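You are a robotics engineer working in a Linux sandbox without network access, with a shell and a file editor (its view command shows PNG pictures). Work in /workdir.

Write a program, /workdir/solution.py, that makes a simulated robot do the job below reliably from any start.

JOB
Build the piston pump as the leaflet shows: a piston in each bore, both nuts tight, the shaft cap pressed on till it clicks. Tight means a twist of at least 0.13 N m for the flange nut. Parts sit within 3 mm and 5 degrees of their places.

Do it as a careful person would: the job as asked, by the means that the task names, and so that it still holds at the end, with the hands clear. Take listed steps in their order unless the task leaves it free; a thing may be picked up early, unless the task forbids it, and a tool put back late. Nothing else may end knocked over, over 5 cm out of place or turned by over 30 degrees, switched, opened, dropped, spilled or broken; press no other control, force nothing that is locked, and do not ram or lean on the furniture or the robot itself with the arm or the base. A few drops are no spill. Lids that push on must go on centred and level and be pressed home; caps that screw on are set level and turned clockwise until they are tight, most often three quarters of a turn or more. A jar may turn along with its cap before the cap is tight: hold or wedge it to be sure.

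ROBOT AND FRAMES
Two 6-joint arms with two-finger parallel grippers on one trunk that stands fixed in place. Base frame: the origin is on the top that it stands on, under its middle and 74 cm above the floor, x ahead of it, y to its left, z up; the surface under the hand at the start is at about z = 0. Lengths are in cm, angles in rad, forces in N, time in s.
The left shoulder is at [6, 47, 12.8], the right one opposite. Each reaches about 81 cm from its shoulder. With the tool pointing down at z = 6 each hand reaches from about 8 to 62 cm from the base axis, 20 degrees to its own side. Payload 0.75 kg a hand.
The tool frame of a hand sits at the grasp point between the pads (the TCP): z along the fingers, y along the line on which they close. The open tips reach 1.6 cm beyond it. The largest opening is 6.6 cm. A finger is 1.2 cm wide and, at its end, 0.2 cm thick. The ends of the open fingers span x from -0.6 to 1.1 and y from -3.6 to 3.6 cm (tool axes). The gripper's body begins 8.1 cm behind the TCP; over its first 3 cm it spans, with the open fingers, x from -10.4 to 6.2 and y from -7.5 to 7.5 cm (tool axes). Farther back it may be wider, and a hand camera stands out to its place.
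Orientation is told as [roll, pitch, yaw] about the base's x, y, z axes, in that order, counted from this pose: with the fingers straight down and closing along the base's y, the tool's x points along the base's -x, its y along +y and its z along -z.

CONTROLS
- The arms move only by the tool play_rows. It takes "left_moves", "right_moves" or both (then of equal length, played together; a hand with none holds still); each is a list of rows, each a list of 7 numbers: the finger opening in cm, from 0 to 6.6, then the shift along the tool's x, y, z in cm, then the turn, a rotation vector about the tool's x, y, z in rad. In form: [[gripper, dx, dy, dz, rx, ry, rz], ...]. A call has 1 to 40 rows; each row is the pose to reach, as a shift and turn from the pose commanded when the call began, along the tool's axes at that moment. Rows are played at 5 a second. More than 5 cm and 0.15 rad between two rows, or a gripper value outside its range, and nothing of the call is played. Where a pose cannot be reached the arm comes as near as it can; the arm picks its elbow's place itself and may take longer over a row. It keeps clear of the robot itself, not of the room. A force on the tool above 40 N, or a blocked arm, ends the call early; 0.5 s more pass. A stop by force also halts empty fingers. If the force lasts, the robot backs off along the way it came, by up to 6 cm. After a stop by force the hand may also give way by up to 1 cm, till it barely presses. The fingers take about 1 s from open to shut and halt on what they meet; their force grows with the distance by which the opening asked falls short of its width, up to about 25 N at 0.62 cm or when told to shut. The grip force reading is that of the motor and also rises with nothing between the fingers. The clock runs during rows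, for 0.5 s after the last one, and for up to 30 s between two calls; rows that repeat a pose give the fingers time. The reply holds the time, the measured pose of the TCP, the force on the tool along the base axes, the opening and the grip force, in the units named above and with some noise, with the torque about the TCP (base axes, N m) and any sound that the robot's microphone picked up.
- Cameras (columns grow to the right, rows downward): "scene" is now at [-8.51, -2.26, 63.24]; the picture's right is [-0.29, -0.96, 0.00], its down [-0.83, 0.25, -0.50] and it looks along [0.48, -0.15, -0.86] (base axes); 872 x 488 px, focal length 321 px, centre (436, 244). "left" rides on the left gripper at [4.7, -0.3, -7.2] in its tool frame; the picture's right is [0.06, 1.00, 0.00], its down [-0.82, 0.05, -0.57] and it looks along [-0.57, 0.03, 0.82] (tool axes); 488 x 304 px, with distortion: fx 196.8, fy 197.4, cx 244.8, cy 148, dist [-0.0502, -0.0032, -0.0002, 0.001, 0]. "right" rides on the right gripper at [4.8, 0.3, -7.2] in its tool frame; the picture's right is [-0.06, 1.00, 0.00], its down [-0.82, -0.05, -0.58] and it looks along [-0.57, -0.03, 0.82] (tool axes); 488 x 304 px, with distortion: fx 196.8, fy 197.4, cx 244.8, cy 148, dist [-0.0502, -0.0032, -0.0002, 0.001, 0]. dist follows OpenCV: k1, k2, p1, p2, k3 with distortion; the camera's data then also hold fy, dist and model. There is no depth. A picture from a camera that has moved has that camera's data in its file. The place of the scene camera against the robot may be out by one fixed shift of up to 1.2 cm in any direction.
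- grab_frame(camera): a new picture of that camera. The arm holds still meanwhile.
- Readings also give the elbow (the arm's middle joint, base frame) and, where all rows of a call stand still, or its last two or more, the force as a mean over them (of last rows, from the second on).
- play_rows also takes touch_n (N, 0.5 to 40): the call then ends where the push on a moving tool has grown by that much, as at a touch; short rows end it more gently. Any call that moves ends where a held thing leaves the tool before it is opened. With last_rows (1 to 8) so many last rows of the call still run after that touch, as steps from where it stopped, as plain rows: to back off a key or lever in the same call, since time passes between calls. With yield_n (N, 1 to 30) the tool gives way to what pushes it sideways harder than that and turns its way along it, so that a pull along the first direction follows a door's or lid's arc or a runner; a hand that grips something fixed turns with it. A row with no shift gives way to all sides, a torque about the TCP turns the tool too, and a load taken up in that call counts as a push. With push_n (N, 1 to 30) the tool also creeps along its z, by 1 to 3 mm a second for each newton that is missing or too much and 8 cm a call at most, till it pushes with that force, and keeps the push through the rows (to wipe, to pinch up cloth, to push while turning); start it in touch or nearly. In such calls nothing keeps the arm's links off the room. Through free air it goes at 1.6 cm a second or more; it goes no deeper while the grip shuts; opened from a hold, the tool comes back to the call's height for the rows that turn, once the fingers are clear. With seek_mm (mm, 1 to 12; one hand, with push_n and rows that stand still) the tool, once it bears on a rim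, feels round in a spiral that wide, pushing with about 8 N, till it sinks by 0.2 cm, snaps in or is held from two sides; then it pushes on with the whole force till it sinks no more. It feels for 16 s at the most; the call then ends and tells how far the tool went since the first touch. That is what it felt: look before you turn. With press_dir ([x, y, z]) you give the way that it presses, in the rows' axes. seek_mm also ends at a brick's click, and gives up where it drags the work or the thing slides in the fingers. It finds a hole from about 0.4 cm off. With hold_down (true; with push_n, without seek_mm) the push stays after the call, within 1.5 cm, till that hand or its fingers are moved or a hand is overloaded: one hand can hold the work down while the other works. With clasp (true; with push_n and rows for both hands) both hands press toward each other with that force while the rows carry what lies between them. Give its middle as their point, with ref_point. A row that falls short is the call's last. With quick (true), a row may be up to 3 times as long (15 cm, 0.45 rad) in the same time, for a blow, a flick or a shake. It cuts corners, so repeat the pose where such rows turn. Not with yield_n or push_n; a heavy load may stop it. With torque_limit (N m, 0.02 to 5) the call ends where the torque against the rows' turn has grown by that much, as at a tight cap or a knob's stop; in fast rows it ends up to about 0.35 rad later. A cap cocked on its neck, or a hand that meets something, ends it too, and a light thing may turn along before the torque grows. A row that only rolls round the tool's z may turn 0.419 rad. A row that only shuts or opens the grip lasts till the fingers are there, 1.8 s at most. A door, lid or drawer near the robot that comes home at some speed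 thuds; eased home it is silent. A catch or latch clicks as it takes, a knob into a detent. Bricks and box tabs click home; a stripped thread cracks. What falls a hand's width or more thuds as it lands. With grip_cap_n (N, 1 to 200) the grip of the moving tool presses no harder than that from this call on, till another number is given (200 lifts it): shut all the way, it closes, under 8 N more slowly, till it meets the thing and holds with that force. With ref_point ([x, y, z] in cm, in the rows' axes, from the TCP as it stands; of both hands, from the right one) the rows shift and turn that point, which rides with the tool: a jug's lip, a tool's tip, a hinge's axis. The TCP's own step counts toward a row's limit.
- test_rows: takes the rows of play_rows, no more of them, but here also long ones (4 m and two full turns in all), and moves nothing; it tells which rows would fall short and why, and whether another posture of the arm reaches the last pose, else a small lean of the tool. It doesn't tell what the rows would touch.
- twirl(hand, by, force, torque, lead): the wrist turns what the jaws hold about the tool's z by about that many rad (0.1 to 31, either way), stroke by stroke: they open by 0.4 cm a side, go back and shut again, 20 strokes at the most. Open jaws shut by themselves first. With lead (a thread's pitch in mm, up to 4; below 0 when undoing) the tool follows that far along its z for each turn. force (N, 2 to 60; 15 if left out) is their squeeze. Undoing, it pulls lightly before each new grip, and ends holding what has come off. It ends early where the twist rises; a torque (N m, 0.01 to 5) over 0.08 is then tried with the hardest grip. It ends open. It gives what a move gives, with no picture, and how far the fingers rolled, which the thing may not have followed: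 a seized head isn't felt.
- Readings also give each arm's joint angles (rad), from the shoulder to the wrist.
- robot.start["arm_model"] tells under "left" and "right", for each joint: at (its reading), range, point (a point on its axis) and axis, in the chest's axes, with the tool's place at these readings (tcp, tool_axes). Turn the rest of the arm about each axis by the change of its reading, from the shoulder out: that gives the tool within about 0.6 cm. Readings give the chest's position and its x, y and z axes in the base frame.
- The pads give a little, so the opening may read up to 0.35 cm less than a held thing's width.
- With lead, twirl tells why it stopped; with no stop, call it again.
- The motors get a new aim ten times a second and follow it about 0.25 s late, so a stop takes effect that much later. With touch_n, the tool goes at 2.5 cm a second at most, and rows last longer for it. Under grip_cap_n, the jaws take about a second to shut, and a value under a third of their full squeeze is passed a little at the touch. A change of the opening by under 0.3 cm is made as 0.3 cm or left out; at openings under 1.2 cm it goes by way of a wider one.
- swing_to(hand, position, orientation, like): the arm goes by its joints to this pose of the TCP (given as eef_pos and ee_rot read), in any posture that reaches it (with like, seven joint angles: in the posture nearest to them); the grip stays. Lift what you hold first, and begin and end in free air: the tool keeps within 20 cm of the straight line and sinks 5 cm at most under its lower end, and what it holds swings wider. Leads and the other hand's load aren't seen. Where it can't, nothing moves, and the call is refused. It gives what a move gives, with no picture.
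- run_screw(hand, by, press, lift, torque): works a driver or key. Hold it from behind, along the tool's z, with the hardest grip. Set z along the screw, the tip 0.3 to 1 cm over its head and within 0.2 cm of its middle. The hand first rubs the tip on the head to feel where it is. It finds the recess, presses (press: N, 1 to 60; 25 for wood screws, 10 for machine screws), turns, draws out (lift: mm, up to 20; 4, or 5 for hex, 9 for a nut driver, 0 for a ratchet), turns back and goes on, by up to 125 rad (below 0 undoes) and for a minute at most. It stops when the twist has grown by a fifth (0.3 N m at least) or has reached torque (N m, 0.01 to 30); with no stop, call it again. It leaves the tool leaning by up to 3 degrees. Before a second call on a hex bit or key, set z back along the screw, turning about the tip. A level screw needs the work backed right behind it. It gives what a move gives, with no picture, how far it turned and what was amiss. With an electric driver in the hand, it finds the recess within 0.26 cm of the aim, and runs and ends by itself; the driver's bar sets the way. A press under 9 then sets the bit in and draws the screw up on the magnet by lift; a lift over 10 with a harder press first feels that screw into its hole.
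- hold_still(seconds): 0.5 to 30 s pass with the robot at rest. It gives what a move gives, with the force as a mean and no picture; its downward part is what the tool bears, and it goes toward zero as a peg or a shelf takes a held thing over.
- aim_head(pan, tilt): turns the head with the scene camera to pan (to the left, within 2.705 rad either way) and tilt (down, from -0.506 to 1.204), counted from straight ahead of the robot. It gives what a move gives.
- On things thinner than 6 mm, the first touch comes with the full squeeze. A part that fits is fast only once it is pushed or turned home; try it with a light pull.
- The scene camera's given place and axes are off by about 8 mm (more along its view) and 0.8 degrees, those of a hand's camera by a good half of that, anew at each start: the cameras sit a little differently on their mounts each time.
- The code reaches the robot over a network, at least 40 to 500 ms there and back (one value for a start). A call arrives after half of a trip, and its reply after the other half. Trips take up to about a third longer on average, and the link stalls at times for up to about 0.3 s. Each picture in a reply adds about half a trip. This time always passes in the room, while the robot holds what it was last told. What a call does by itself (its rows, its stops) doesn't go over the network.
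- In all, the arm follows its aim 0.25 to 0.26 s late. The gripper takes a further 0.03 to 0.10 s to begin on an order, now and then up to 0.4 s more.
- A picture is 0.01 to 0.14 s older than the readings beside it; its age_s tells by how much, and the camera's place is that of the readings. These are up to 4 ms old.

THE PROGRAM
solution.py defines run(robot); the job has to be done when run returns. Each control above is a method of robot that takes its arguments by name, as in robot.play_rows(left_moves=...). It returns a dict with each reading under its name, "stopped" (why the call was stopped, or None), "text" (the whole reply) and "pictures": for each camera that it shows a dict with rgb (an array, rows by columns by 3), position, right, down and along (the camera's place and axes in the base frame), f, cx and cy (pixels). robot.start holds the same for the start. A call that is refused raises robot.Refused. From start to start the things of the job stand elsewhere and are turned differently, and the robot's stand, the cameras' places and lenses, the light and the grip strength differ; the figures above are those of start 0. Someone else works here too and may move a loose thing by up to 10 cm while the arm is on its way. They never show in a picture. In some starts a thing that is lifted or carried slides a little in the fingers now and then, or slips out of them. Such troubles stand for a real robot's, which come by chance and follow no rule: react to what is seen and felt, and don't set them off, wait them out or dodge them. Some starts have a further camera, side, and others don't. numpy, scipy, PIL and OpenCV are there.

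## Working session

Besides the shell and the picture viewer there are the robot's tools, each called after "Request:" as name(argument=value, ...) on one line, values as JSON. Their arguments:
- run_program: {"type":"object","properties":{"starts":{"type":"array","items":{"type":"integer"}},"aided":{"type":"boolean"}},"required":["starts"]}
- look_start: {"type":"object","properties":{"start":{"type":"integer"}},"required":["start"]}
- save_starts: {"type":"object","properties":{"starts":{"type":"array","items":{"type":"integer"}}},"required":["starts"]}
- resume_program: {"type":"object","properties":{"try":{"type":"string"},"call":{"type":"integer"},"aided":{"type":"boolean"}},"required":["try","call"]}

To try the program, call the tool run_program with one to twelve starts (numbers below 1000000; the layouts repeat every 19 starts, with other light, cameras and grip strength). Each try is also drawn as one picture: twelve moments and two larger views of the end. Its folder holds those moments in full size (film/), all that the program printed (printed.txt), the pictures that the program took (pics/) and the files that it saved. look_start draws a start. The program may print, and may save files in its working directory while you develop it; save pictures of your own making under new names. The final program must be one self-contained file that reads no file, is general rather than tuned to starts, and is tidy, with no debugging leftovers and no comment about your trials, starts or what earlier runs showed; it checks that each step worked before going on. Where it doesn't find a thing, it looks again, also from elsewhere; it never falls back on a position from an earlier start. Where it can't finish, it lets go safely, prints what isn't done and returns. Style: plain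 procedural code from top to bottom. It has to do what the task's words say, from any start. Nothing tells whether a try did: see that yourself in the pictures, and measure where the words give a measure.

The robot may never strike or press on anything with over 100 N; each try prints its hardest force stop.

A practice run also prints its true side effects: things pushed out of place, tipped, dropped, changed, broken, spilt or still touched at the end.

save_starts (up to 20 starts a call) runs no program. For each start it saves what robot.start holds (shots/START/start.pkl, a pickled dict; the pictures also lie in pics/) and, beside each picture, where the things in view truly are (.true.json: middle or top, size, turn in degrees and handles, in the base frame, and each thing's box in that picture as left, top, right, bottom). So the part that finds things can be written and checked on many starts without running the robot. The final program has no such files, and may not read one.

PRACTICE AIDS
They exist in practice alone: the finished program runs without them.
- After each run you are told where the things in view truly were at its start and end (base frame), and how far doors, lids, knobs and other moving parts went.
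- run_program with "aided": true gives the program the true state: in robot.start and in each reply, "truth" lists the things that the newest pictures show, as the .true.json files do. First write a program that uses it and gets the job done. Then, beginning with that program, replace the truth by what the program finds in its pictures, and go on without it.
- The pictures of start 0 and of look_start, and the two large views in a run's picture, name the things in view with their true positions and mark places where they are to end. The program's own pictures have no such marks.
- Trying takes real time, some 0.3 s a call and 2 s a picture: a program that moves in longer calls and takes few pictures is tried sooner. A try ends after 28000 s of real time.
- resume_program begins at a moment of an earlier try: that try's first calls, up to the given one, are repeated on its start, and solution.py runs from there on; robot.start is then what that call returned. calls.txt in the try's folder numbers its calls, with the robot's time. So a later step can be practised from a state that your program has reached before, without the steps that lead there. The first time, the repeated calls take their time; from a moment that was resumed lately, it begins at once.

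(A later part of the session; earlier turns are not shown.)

```bash
cd /workdir/dev; ls -la . src; wc -l src/*.py; cat mk.sh; cat harness.py
```

```text
.:
total 520632
drwxr-xr-x 3 agent agent      4096 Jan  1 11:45 .
drwxr-xr-x 8 agent agent      4096 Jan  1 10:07 ..
-rw-r--r-- 1 agent agent 133232706 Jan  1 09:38 V0.pkl
-rw-r--r-- 1 agent agent 133232706 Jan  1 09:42 V1.pkl
-rw-r--r-- 1 agent agent 133232863 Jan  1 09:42 V2.pkl
-rw-r--r-- 1 agent agent 133232800 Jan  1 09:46 V3.pkl
-rw-r--r-- 1 agent agent       425 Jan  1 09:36 crop.py
-rw-r--r-- 1 agent agent      4312 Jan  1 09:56 f1.py
-rw-r--r-- 1 agent agent       811 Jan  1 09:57 f2.py
-rw-r--r-- 1 agent agent      3921 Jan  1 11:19 harness.py
-rw-r--r-- 1 agent agent      1079 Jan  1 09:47 kin.py
-rw-r--r-- 1 agent agent       962 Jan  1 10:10 lib.py
-rw-r--r-- 1 agent agent       466 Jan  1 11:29 mc.py
-rwxr-xr-x 1 agent agent       113 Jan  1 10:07 mk.sh
-rw-r--r-- 1 agent agent       598 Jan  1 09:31 mont.py
-rw-r--r-- 1 agent agent       392 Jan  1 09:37 o1.py
-rw-r--r-- 1 agent agent      1948 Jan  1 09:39 o2.py
-rw-r--r-- 1 agent agent       166 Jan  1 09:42 o3.py
-rw-r--r-- 1 agent agent      1495 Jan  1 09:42 o4.py
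-rw-r--r-- 1 agent agent      1217 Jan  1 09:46 o5.py
-rw-r--r-- 1 agent agent       463 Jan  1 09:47 o6.py
-rw-r--r-- 1 agent agent       511 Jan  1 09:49 o7.py
-rw-r--r-- 1 agent agent     10679 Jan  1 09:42 off.py
-rw-r--r-- 1 agent agent      2178 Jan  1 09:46 p.json
-rw-r--r-- 1 agent agent       730 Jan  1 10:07 p1.py
-rw-r--r-- 1 agent agent       291 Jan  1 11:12 p2.py
-rw-r--r-- 1 agent agent       453 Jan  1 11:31 p3.py
-rw-r--r-- 1 agent agent       603 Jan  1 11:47 p4.py
-rw-r--r-- 1 agent agent       664 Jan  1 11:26 r1.py
-rw-r--r-- 1 agent agent       945 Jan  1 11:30 r2.py
-rw-r--r-- 1 agent agent      1073 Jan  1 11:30 r3.py
-rw-r--r-- 1 agent agent       567 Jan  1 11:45 r4.py
-rw-r--r-- 1 agent agent      1029 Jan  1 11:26 replay.py
-rw-r--r-- 1 agent agent       572 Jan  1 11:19 res.py
drwxr-xr-x 2 agent agent      4096 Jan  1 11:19 src
-rw-r--r-- 1 agent agent       665 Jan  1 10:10 t1.py
-rw-r--r-- 1 agent agent      1294 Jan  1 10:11 t2.py
-rw-r--r-- 1 agent agent       674 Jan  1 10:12 t3.py
-rw-r--r-- 1 agent agent       595 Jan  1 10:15 t4.py
-rw-r--r-- 1 agent agent       510 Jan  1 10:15 t5.py
-rw-r--r-- 1 agent agent       816 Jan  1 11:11 t6.py
-rw-r--r-- 1 agent agent       677 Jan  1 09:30 x1.py
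-rw-r--r-- 1 agent agent      1669 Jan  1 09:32 x2.py
-rw-r--r-- 1 agent agent       818 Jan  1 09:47 x3.py
-rw-r--r-- 1 agent agent       527 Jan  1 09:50 x4.py
-rw-r--r-- 1 agent agent      3733 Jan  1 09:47 xlib.py

src:
total 76
drwxr-xr-x 2 agent agent  4096 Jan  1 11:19 .
drwxr-xr-x 3 agent agent  4096 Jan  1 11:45 ..
-rw-r--r-- 1 agent agent  7790 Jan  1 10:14 a_geometry.py
-rw-r--r-- 1 agent agent 11885 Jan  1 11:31 b_arm.py
-rw-r--r-- 1 agent agent 10746 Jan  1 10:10 c_vision.py
-rw-r--r-- 1 agent agent  8992 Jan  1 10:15 d_find.py
-rw-r--r-- 1 agent agent  8966 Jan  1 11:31 e_plan.py
-rw-r--r-- 1 agent agent  1474 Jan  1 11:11 f_search.py
-rw-r--r-- 1 agent agent  5534 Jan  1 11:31 g_work.py
  192 src/a_geometry.py
  284 src/b_arm.py
  203 src/c_vision.py
  177 src/d_find.py
  179 src/e_plan.py
   30 src/f_search.py
  124 src/g_work.py
 1189 total
#!/bin/bash
cd /workdir/dev; cat src/*.py harness.py "$@" > ../solution.py; python3 -m py_compile ../solution.py
# ---- dev harness
import pickle as _pk, time as _time, traceback as _tb, types as _ty
np.set_printoptions(precision=3,suppress=True,linewidth=220)
_LOG=[]; _OFFSET=[0]
def _N(): return len(_LOG)-1+_OFFSET[0]
def _wrap(robot):
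    w=_ty.SimpleNamespace(start=robot.start,Refused=robot.Refused); _LOG.append(('start',{},robot.start))
    def mk(n):
        def f(**kw):
            try: r=getattr(robot,n)(**kw)
            except robot.Refused as e:
                _LOG.append((n,kw,str(e))); print('REFUSED',n,e); raise
            _LOG.append((n,kw,r)); STATE['reply']=r if 't' in r else STATE.get('reply')
            if r.get('stopped'): print('#',_N(),'STOPPED',r['stopped'])
            t=r.get('text','')
            for k in ('sound','Sound','heard','short','could not'):
                if k in t: print('#',_N(),'TEXT',[l for l in t.split('\n') if k in l]); break
            return r
        return f
    for n in('play_rows','test_rows','grab_frame','twirl','swing_to','hold_still','aim_head'): setattr(w,n,mk(n))
    return w
def _dump():
    return _pk.dumps((ARMS,BODIES,{k:v for k,v in STATE.items() if k not in('robot','views','reply')}))
_CK={}
def ck(tag):
    _CK[tag]=(_N(),_dump()); print('== checkpoint',tag,'call',_N(),'t',(STATE.get('reply') or {}).get('t'),'cpu %.0f'%_time.process_time())
def restore(robot,blob):
    a,b,s=_pk.loads(blob); ARMS.update(a); BODIES.update(b); STATE.update(s); STATE['robot']=robot; STATE['views']=[]
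def run(robot):
    try: main(_wrap(robot))
    except Exception: _tb.print_exc(); print(_tb.format_exc()[-1500:])
    finally:
        _pk.dump(_LOG,open('log.pkl','wb')); _pk.dump(_CK,open('ck.pkl','wb'))
def _debug():
    g=globals()
    _bf=best_fit; _st=step_to; _lk=look; _sg=set_grip; _tr=travel
    def bf(view,name,search=None):
        p0=relative(name,view['camera'])[0]; f=_bf(view,name,search)
        if _V and 'pose' in f: print('    fit %-12s %.2f/%.2f'%(name,f['merit'],f['share']),twist(inv(p0)@f['pose']))
        if _V and _VIEW and _VIEW[0] is view: _VIEW[2].append(name)
        return f
    def st(hand,goal,point,slack,*a,**k):
        _flush(); q=ARMS[hand]['q']; m0=miss(hand,q,goal,point); r=_st(hand,goal,point,slack,*a,**k)
        if _V: print('    step',_N(),m0[:3],'->',miss(hand,ARMS[hand]['q'],goal,point),'dq',((ARMS[hand]['q']-q)*1000).round().astype(int)) if r else print('    step: none',m0)
        return r
    def lk(hand):
        _flush(); v=_lk(hand); _VIEW[:]=[v,_N(),[]]
        if _V: print('  look',_N())
        return v
    def sg(hand,opening,**k):
        _flush(); q=ARMS[hand]['q']; r=_sg(hand,opening,**k)
        if _V: print('  grip',_N(),opening,'-> width',r[hand+'_width'],'force',r[hand+'_grasp_force'],'dq',((ARMS[hand]['q']-q)*1000).round().astype(int),r[hand+'_force'])
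        return r
    def tr(hand,tool):
        _flush(); r=_tr(hand,tool)
        if _V: print('  travel',_N(),'miss',miss(hand,ARMS[hand]['q'],tool,TIP),'lead',((ARMS[hand]['command']-ARMS[hand]['q'])*1000).round().astype(int),r[hand+'_force'])
        return r
    _sd=send
    def sd(*a,**k): _flush(); return _sd(*a,**k)
    g.update(best_fit=bf,step_to=st,look=lk,set_grip=sg,travel=tr,send=sd)
_V=[]; _VIEW=[]
def _flush():
    if _V and _VIEW:
        view,n,names=_VIEW; _VIEW.clear(); S=2
        im=cv2.resize(np.clip(view['image'],0,255).astype(np.uint8),None,fx=S,fy=S,interpolation=cv2.INTER_CUBIC)[...,::-1].copy()
        col=((255,0,255),(0,255,255),(0,255,0),(0,0,255),(255,255,0))
        for k,nm in enumerate(dict.fromkeys(names)):
            if nm not in BODIES: continue
            e,_=visible_edges(view,nm)
            for u in project(view,moved(inv(pose_of(view['camera']))@pose_of(nm),e[:,:3])): cv2.circle(im,tuple(np.round(((u+.5)*S-.5)*16).astype(int).tolist()),12,col[k%5],-1,cv2.LINE_AA,4)
        cv2.putText(im,str(n),(8,24),0,0.8,(0,0,255),2); cv2.imwrite('o%03d.jpg'%n,im,[1,93])
_debug()
```

```bash
cd /workdir/dev; cat src/a_geometry.py src/b_arm.py
```

```text
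"""Assembles the piston pump with two arms and their hand cameras.

Every thing has an edge model. Fitting these models to the pictures feeds one Kalman filter, which holds the poses
of the things together with the errors of the arms and cameras. Lengths are in cm, angles in rad.
"""
import cv2
import numpy as np
from scipy.spatial.transform import Rotation

HANDS = ('left', 'right')
ARMS = {}
BODIES = {}
STATE = {}
TURN = 2 * np.pi
inv = np.linalg.inv
norm = np.linalg.norm


# ---------------------------------------------------------------- poses

def frame(position=(0, 0, 0), rotation=(0, 0, 0)):
    pose = np.eye(4)
    pose[:3, :3] = cv2.Rodrigues(np.array(rotation, float))[0]
    pose[:3, 3] = position
    return pose


def upright(x=0.0, y=0.0, z=0.0, yaw=0.0):
    return frame((x, y, z), (0, 0, yaw))


def raised(pose, height):
    return upright(z=height) @ pose


def twist(pose):
    return np.r_[pose[:3, 3], Rotation.from_matrix(pose[:3, :3]).as_rotvec()]


def adjoint(pose):
    turn = pose[:3, :3]
    return np.block([[turn, np.cross(pose[:3, 3], turn.T).T], [np.zeros((3, 3)), turn]])


def moved(pose, points):
    return points @ pose[:3, :3].T + pose[:3, 3]


def yaw_of(pose):
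    return np.arctan2(pose[1, 0], pose[0, 0])


def lean_of(pose):
    return np.arccos(np.clip(pose[2, 2], -1, 1))


def wrapped(angle, period=TURN):
    return (angle + period / 2) % period - period / 2


def polar(radius, angle):
    return radius * np.cos(angle), radius * np.sin(angle)


# ---------------------------------------------------------------- shapes
# A shape is a list of pieces: ('edge', points with tangents), ('wall', an upright cylinder whose outline depends
# on the view) and ('solid', the faces of a convex volume, which hides edges and is kept clear of).

FACES = 22


def ring(radius, z, x=0.0, y=0.0, start=0.0, end=TURN):
    count = int(np.clip(radius * (end - start) / 0.3, 6, 44))
    angle = start + (end - start) * (np.arange(count) + 0.5) / count
    cos, sin = np.cos(angle), np.sin(angle)
    return [('edge', np.c_[x + radius * cos, y + radius * sin, z + 0 * cos, -sin, cos, 0 * cos])]


def line(first, last, spacing=0.6):
    first, span = np.array(first, float), np.subtract(last, first)
    count = int(np.clip(norm(span) / spacing, 3, 28))
    share = (np.arange(count)[:, None] + 0.5) / count
    return [('edge', np.c_[first + share * span, np.tile(span / norm(span), (count, 1))])]


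def outline(corners, z):
    return [piece for k in range(len(corners)) for piece in line((*corners[k - 1], z), (*corners[k], z))]


def solid(faces):
    faces = np.array(faces, float)
    return [('solid', np.resize(faces / norm(faces[:, :3], axis=1, keepdims=True), (FACES, 4)))]


def prism(angles, reaches, bottom, top, x=0.0, y=0.0):
    cos, sin = np.cos(angles), np.sin(angles)
    return solid([*np.c_[cos, sin, 0 * cos, reaches + x * cos + y * sin], (0, 0, 1, top), (0, 0, -1, -bottom)])


def cuboid(length, width, bottom, top, x=0.0, y=0.0):
    return prism(np.arange(4) * TURN / 4, np.array([length, width, length, width]) / 2, bottom, top, x, y)


def block(length, width, bottom, top, x=0.0, y=0.0):
    corners = [(x + a * length / 2, y + b * width / 2) for a, b in ((-1, -1), (1, -1), (1, 1), (-1, 1))]
    return outline(corners, top) + cuboid(length, width, bottom, top, x, y)


def rod(radius, bottom, top, x=0.0, y=0.0):
    return [('wall', (x, y, radius, bottom, top))] + prism(np.arange(20) * TURN / 20, radius * 0.99, bottom, top, x, y)


def disc(radius, bottom, top, x=0.0, y=0.0):
    return rod(radius, bottom, top, x, y) + ring(radius, top, x, y) + ring(radius, bottom, x, y)


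def seven_holes(radius, z):
    return [piece for k in range(7) for piece in ring(radius, z, *polar(BORE_CIRCLE, k * TURN / 7))]


def flange(bottom, top):
    bend = np.arccos((4.0 - 1.6) / STUD)
    pieces = []
    for z in (bottom, top):
        for side, base in ((1, 0.0), (-1, np.pi)):
            pieces += ring(1.6, z, side * STUD, 0, base - bend, base + bend)
            pieces += ring(4.0, z, 0, 0, base + bend, base + np.pi - bend)
            for flank in (base + bend, base - bend):
                x, y = polar(1.6, flank)
                pieces += line((*polar(4.0, flank), z), (side * STUD + x, y, z))
    half = np.array([-bend, -0.8, -0.4, 0, 0.4, 0.8, bend, 1.45, 1.69])
    angles = np.r_[half, half + np.pi]
    return pieces + prism(angles, np.maximum(4.0, STUD * np.abs(np.cos(angles)) + 1.6) - 0.03, bottom, top)


def fingers(opening):
    pieces = []
    for side in (1, -1):
        y = opening / 2
        pieces += line((0.915, side * (y + 0.299), 1.4), (1.505, side * (y + 1.616), -1.6), 0.22)
        pieces += line((0.0, side * (y - 0.009), 1.628), (0.75, side * (y + 0.007), 1.66), 0.15)
        pieces += line((-0.195, side * (y + 0.019), 1.4), (-2.318, side * (y + 0.605), -4.4), 0.22)
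        pieces += solid([(0, 0, 1, 1.6), (0, 0, -1, 7.0), (1, 0, 0.197, 1.17), (-1, 0, 0.366, 0.69),
                         (0, -side, -0.101, -y - 0.18), (0, side, 0.439, y + 0.89)])
        pieces += cuboid(2.6, 2.5, -7.0, -2.6, 1.3, side * (y + 1.7))
    return pieces


STUD = 6.8
BORE_CIRCLE = 2.1
PISTON_SOCKETS = [(-6, -2), (-2, -2), (2, -2), (6, -2), (-4, 2), (0, 2), (4, 2)]
SHAPES = {
    'base': block(22, 12, 0, 1.2) + flange(1.2, 4.0) + rod(0.79, 4.0, 5.5) + ring(0.66, 5.6)
    + [piece for x in (-1, 1) for piece in rod(0.49, 4.0, 6.9, x * STUD) + ring(0.41, 7.0, x * STUD)
       + cuboid(1.5, 2.0, 1.2, 2.8, x * 2.1, -4.2) + ring(0.75, 1.3, x * 10, 5) + ring(0.75, 1.3, x * 10, -5)],
    'plate rack': block(25, 8, 0, 1.2),
    'piston rack': block(17, 8.4, 0, 1.2) + [piece for at in PISTON_SOCKETS for piece in block(2.4, 2.4, 1.2, 3, *at)],
    'shaft rack': block(16, 9, 0, 1.2) + block(3.2, 3.2, 1.2, 4, 5.5, 2.2),
    'valve plate': disc(2.88, 0, 0.6) + ring(0.91, 0.6)
    + [piece for r in (1.83, 2.36) for a in (0, np.pi) for piece in ring(r, 0.6, start=a + 0.5, end=a + 2.6)],
    'barrel': disc(2.88, 0, 3.97) + rod(1.0, 4, 5) + ring(1.0, 5) + ring(0.87, 5) + seven_holes(0.6, 3.97),
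    'collar': disc(1.49, 0, 0.9) + rod(1.25, 0.9, 1.4) + ring(1.25, 1.4) + ring(1.09, 1.4),
    'retainer': disc(2.88, 0, 0.4) + ring(1.325, 0.4) + seven_holes(0.61, 0.4),
    'piston': disc(0.79, 4.35, 4.7) + rod(0.54, 0.1, 4.35) + ring(0.5, 0.05),
    'shaft': rod(0.79, 0.1, 10.7) + ring(0.72, 10.78) + ring(0.75, 0.05),
    'thrust plate': disc(2.88, 0, 0.6) + ring(0.91, 0.6),
    'bearing': disc(1.74, 0, 1.1) + ring(0.87, 1.1) + ring(1.12, 1.1) + ring(1.43, 1.1),
    'housing': flange(0, 1.2) + disc(3.58, 1.2, 7.8) + disc(2.39, 7.8, 9.8) + ring(0.95, 9.8)
    + ring(0.54, 1.2, STUD) + ring(0.54, 1.2, -STUD),
    'nut': rod(1.09, 0, 0.2) + ring(1.09, 0.2) + ring(0.5, 1.4) + prism(np.arange(6) * TURN / 6 + TURN / 12, 0.84, 0, 1.4)
    + outline([polar(0.98, k * TURN / 6) for k in range(6)], 1.4),
    'cap': disc(1.09, 0, 1.9),
    'leaflet': [piece for x in (-21, 21) for piece in line((x, 0, 0), (x, 15.3, 26.4), 1.5)]
    + line((-21, 0, 0.1), (21, 0, 0.1), 1.5) + line((-21, 15.3, 26.4), (21, 15.3, 26.4), 1.5)
    + solid([(1, 0, 0, 21), (-1, 0, 0, 21), (0, 0, -1, 0), (0, 0, 1, 26.5), (0, -26.4, 15.3, 0), (0, 26.5, 3.7, 511)]),
}
RACKS = {
    'plate rack': {'valve plate': (-8.5, 0, 2.4), 'retainer': (0, 0, 2.4), 'thrust plate': (8.5, 0, 2.4)},
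    'piston rack': {f'piston {k + 1}': (*at, 1.2) for k, at in enumerate(PISTON_SOCKETS)},
    'shaft rack': {'collar': (-5.5, 2.2, 1.2), 'bearing': (0, 2.0, 1.2), 'shaft': (5.5, 2.2, 1.2),
                   'nut 1': (-5.5, -2.6, 1.2), 'nut 2': (-0.5, -2.6, 1.2), 'cap': (4.5, -2.8, 1.2)},
}


def kind_of(name):
    return name.rstrip(' 1234567')


def pieces_of(shape, kind):
    return [data for sort, data in shape if sort == kind]


# ---------------------------------------------------------------- arm geometry

LOWEST = np.array([-2.95, -1.70, 0.10, -2.95, 0.15, -2.92])
HIGHEST = np.array([2.95, 1.17, 3.00, 2.95, 2.15, 2.92])
POINTING_DOWN = np.diag([-1.0, 1.0, -1.0, 1.0])


def about_y(angle):
    cos, sin = np.cos(angle), np.sin(angle)
    return np.array([[cos, 0, sin], [0, 1, 0], [-sin, 0, cos]])


def about_z(angle):
    cos, sin = np.cos(angle), np.sin(angle)
    return np.array([[cos, -sin, 0], [sin, cos, 0], [0, 0, 1]])


def links(hand, q):
    """The tool's pose at these joint angles, with a point on each joint's axis and the axes."""
    upper = about_z(q[0]) @ about_y(q[1])
    fore = upper @ about_y(q[2]) @ about_z(q[3])
    tool = np.eye(4)
    tool[:3, :3] = fore @ about_y(q[4]) @ about_z(q[5])
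    shoulder = ARMS[hand]['shoulder']
    elbow = shoulder + upper @ (6, 0, 30)
    wrist = elbow + 30 * fore[:, 2]
    tool[:3, 3] = wrist + 20 * tool[:3, 2]
    return (tool, np.array([shoulder, shoulder, elbow, wrist, wrist, wrist]),
            np.array([(0, 0, 1), upper[:, 1], upper[:, 1], fore[:, 2], fore[:, 1], tool[:3, 2]]))


def joints_for(hand, tool):
    wrist = tool[:3, 3] - 20 * tool[:3, 2] - ARMS[hand]['shoulder']
    upper, crank = np.hypot(6, 30), np.arctan2(6, 30)
    bend = np.arccos(np.clip((wrist @ wrist - upper ** 2 - 900) / (60 * upper), -1, 1))
    waist = np.arctan2(wrist[1], wrist[0])
    rise = np.arctan2(np.hypot(*wrist[:2]), wrist[2]) - np.arctan2(30 * np.sin(bend), upper + 30 * np.cos(bend))
    rest = (about_z(waist) @ about_y(rise + bend)).T @ tool[:3, :3]
    return np.array([waist, rise - crank, bend + crank, np.arctan2(rest[1, 2], rest[0, 2]),
                     np.arccos(np.clip(rest[2, 2], -1, 1)), np.arctan2(rest[2, 1], -rest[2, 0])])


def in_range(q, margin=0.0):
    return bool(np.all(q > LOWEST + margin) and np.all(q < HIGHEST - margin) and q[2] > 0.45 + margin)


def error_terms(q):
    """How the eight error parameters (six offsets, and the sag of shoulder and elbow) show in the joints."""
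    terms = np.eye(6, 8)
    terms[2, 7] = np.sin(q[1] + q[2]) - 0.8
    terms[1, 6] = np.sin(q[1] + 0.2) + 0.6 * terms[2, 7] - 0.4
    return terms


def true_tool(hand, q):
    """Where the tool truly is when the motors read q."""
    arm = ARMS[hand]
    tool = links(hand, q + error_terms(q) @ arm['errors'][:8])[0]
    return frame(arm['errors'][8:11]) @ tool @ frame(arm['errors'][11:14], arm['errors'][14:])


def motor_angles(hand, tool):
    """What the motors must read for the tool to be truly at this pose."""
    errors = ARMS[hand]['errors']
    q = joints_for(hand, frame(-errors[8:11]) @ tool @ inv(frame(errors[11:14], errors[14:])))
    return q - error_terms(q) @ errors[:8]


def tool_pose(position, heading, tilt=0.0):
    """The tool at a position, its camera looking along the heading, its fingers tilted that way from straight down."""
    return upright(*position, heading) @ frame(rotation=(0, -tilt, 0)) @ POINTING_DOWN


def bearing_from(hand, point):
    shoulder = ARMS[hand]['shoulder']
    return np.arctan2(point[1] - shoulder[1], point[0] - shoulder[0])


def range_from(hand, point):
    return norm(point[:2] - ARMS[hand]['shoulder'][:2])


# ---------------------------------------------------------------- the filter

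SLOT = 6
DRIFT = np.array([0.06, 0.06, 0.06, 0.003, 0.003, 0.003])
ARM_DOUBT = np.r_[0.015, 0.015, 0.015, 0.03, 0.03, 0.03, 0.008, 0.008, 0.6, 0.6, 0.6, DRIFT]
MOUNT_DOUBT = (0.3, 0.3, 0.55, 0.006, 0.006, 0.006)
MOUNTS = {'left': frame((4.76, -0.28, -7.15), (-0.4898, -0.4619, 1.4594)),
          'right': frame((4.76, 0.29, -7.15), (-0.4686, -0.4981, 1.5740))}


def new_slot(size):
    used = len(STATE['cov'])
    STATE['cov'] = np.pad(STATE['cov'], (0, size))
    return slice(used, used + size)


def forget(slot, doubt):
    STATE['cov'][slot, :] = 0
    STATE['cov'][:, slot] = 0
    STATE['cov'][slot, slot] = np.diag(np.square(doubt))


def loosen(name, doubt, about=np.eye(4)):
    """Adds doubt to a body's pose, given in a frame that is placed relative to the body."""
    slot, spread = BODIES[name]['slot'], adjoint(about) * doubt
    STATE['cov'][slot, slot] += spread @ spread.T


def place_body(name, parent, pose, doubt):
    """Enters a body, or enters it anew, at a pose relative to its parent: another body, a hand or the room (None)."""
    slot = BODIES[name]['slot'] if name in BODIES else STATE['spare'].pop() if STATE['spare'] else new_slot(SLOT)
    BODIES[name] = {'parent': parent, 'pose': pose, 'slot': slot}
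    forget(slot, doubt)


def pose_of(name):
    if name is None:
        return np.eye(4)
    if name in ARMS:
        return true_tool(name, ARMS[name]['q'])
    return pose_of(BODIES[name]['parent']) @ BODIES[name]['pose']


def sensitivity(name):
    """How a body's pose in the room changes with the filter's state."""
    if name is None:
        return np.zeros((6, len(STATE['cov'])))
    if name in BODIES:
        result = sensitivity(BODIES[name]['parent'])
        result[:, BODIES[name]['slot']] += adjoint(pose_of(name))
        return result
    arm = ARMS[name]
    terms = error_terms(arm['q'])
    _, points, axes = links(name, arm['q'] + terms @ arm['errors'][:8])
    result = sensitivity(None)
    result[:, arm['slot']] = np.c_[np.c_[np.cross(points, axes), axes].T @ terms, np.eye(6, 3), adjoint(pose_of(name))]
    return result


def relative(name, other):
    """A body's pose as seen from another, how that changes with the state, and its covariance."""
    pose = pose_of(name)
    change = adjoint(inv(pose)) @ (sensitivity(name) - sensitivity(other))
    return inv(pose_of(other)) @ pose, change, change @ STATE['cov'] @ change.T + 1e-9 * np.eye(6)


def take_in(name, other, pose, cov):
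    """Updates the filter with a better pose and covariance of one body relative to another."""
    _, change, prior = relative(name, other)
    gain = STATE['cov'] @ change.T @ inv(prior)
    for _ in range(3):
        step = gain @ twist(inv(pose_of(name)) @ pose_of(other) @ pose)
        for arm in ARMS.values():
            arm['errors'] = arm['errors'] + step[arm['slot']]
        for body in BODIES.values():
            body['pose'] = body['pose'] @ frame(step[body['slot']][:3], step[body['slot']][3:])
    result = STATE['cov'] - gain @ (prior - cov) @ gain.T
    STATE['cov'] = (result + result.T) / 2


def let_drift(hand, keep):
    """The part of an arm's error that its model does not explain fades and is renewed as the arm moves."""
    arm = ARMS[hand]
    slot = slice(arm['slot'].stop - SLOT, arm['slot'].stop)
    arm['errors'][-SLOT:] *= keep
    STATE['cov'][slot, :] *= keep
    STATE['cov'][:, slot] *= keep
    STATE['cov'][slot, slot] += np.diag((1 - keep ** 2) * DRIFT ** 2)


def read_tool(reply, hand):
    turn = Rotation.from_euler('xyz', reply[hand + '_ee_rot']).as_rotvec()
    return frame(reply[hand + '_eef_pos'], turn) @ POINTING_DOWN


def note(reply):
    for hand, arm in ARMS.items():
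        q = joints_for(hand, read_tool(reply, hand))
        let_drift(hand, np.exp(-0.002 - norm(q - arm['q']) / 0.5))
        arm['q'], arm['width'] = q, reply[hand + '_width']
    return reply


def begin(robot):
    start = robot.start
    STATE.update(robot=robot, cov=np.zeros((0, 0)), spare=[])
    for hand in HANDS:
        arm = ARMS[hand] = {'shoulder': np.round(np.add(start['chest position'], start['arm_model'][hand]['point'][1]), 1),
                            'errors': np.zeros(len(ARM_DOUBT)), 'slot': new_slot(len(ARM_DOUBT)), 'lead': LEAD.copy(),
                            'width': start[hand + '_width'], 'opening': OPEN, 'held': None}
        tool = read_tool(start, hand)
        arm['q'] = arm['command'] = joints_for(hand, tool)
        arm['camera shift'] = start['pictures'][hand]['position'] - (tool @ MOUNTS[hand])[:3, 3]
        forget(arm['slot'], ARM_DOUBT)
        place_body(hand + ' camera', hand, MOUNTS[hand], MOUNT_DOUBT)
        place_body(hand + ' fingers', hand, np.eye(4), np.full(6, 1e-4))


# ---------------------------------------------------------------- moving

OPEN = 6.6
# How far a command has to lead its joint to lower or to raise the angle, and how that grows with the arm's reach.
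LEAD = np.array([[-3, -33, -15, -3, -5, -4], [3, -1, 3, 3, 6, 4]]) / 1000
LEAD_PER_CM = np.array([[0, -0.85, 0, 0, 0, 0], [0, -0.4, 0, 0, 0, 0]]) / 1000
LEAD_RANGE = np.array([4, 20, 12, 4, 5, 5]) / 1000
ROWS_PER_CALL = 28


def send(hand, commands, **options):
    """Plays joint commands as rows, with the opening last asked for."""
    arm = ARMS[hand]
    while True:
        batch, commands = commands[:ROWS_PER_CALL], commands[ROWS_PER_CALL:]
        back = inv(links(hand, arm['command'])[0])
        rows = [[float(arm['opening']), *twist(back @ links(hand, q)[0]).tolist()] for q in batch]
        reply = note(STATE['robot'].play_rows(**{hand + '_moves': rows}, **options))
        arm['command'] = arm['q'] if reply['stopped'] else batch[-1]
        if reply['stopped'] or not len(commands):
            return reply


def leads(hand, q):
    """The leads that lower, hold and raise each joint's angle in this posture."""
    lower, higher = ARMS[hand]['lead'] + LEAD_PER_CM * (range_from(hand, links(hand, q)[1][3]) - 35)
    return np.array([lower, (lower + higher) / 2, higher])


def follow(hand, path, learn=0.4):
    """Runs through joint angles, with each command leading its joint by what friction takes in that direction."""
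    arm = ARMS[hand]
    rest, way, run, commands = arm['q'].copy(), np.ones(6, int), np.zeros(6), []
    for q in path:
        going = np.abs(q - rest) > 0.0008
        heading = np.where(going, 2 * (q > rest), way)
        run = np.where(heading == way, run, 0) + going * np.abs(q - rest)
        way, rest = heading, np.where(going, q, rest)
        commands.append(rest + leads(hand, q)[way, np.arange(6)])
    reply = send(hand, commands)
    if not reply['stopped']:
        shares = np.where(np.array([[0], [2]]) == way, 1, 0.3) * (run > 0.012)
        arm['lead'] = np.clip(arm['lead'] + learn * shares * (rest - arm['q']), LEAD - LEAD_RANGE, LEAD + LEAD_RANGE)
    return reply


def timed(hand, path, speed):
    """Resamples a dense joint path into rows of at most that many cm, easing in and out."""
    tools = [links(hand, q)[0] for q in path]
    steps = np.array([twist(inv(a) @ b) for a, b in zip(tools, tools[1:])])
    lengths = np.maximum(norm(steps[:, :3], axis=1) / speed, norm(steps[:, 3:], axis=1) / 0.095)
    along = np.r_[0, np.cumsum(lengths + 1e-9)]
    count = int(np.ceil(along[-1] + min(1.4, along[-1] * 0.7)))
    pace = np.minimum(1, 0.45 * np.minimum(np.arange(count) + 1, np.arange(count, 0, -1)))
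    marks = np.cumsum(pace) / pace.sum() * along[-1]
    return np.array([np.interp(marks, along, column) for column in np.transpose(path)]).T


def straight(hand, first, last):
    """Joint angles along a straight line between two true poses of the tool."""
    change = twist(inv(first) @ last)
    count = 2 + int(max(norm(change[:3]), norm(change[3:]) * 15))
    return [motor_angles(hand, first @ frame(change[:3] * k, change[3:] * k)) for k in np.linspace(0, 1, count)]


def slide(hand, tool, speed=2.0, learn=0.4):
    return follow(hand, timed(hand, straight(hand, pose_of(hand), tool), speed), learn)


def set_grip(hand, opening, **options):
    ARMS[hand]['opening'] = opening
    return send(hand, [ARMS[hand]['command']] * 3, **options)


def swing(hand, tool):
    """A move by the robot's own planner, after which the commanded pose is known exactly."""
    arm = ARMS[hand]
    q = motor_angles(hand, tool)
    goal = links(hand, q)[0] @ POINTING_DOWN
    note(STATE['robot'].swing_to(hand=hand, position=goal[:3, 3].tolist(),
                                 orientation=Rotation.from_matrix(goal[:3, :3]).as_euler('xyz').tolist()))
    arm['command'] = q
```

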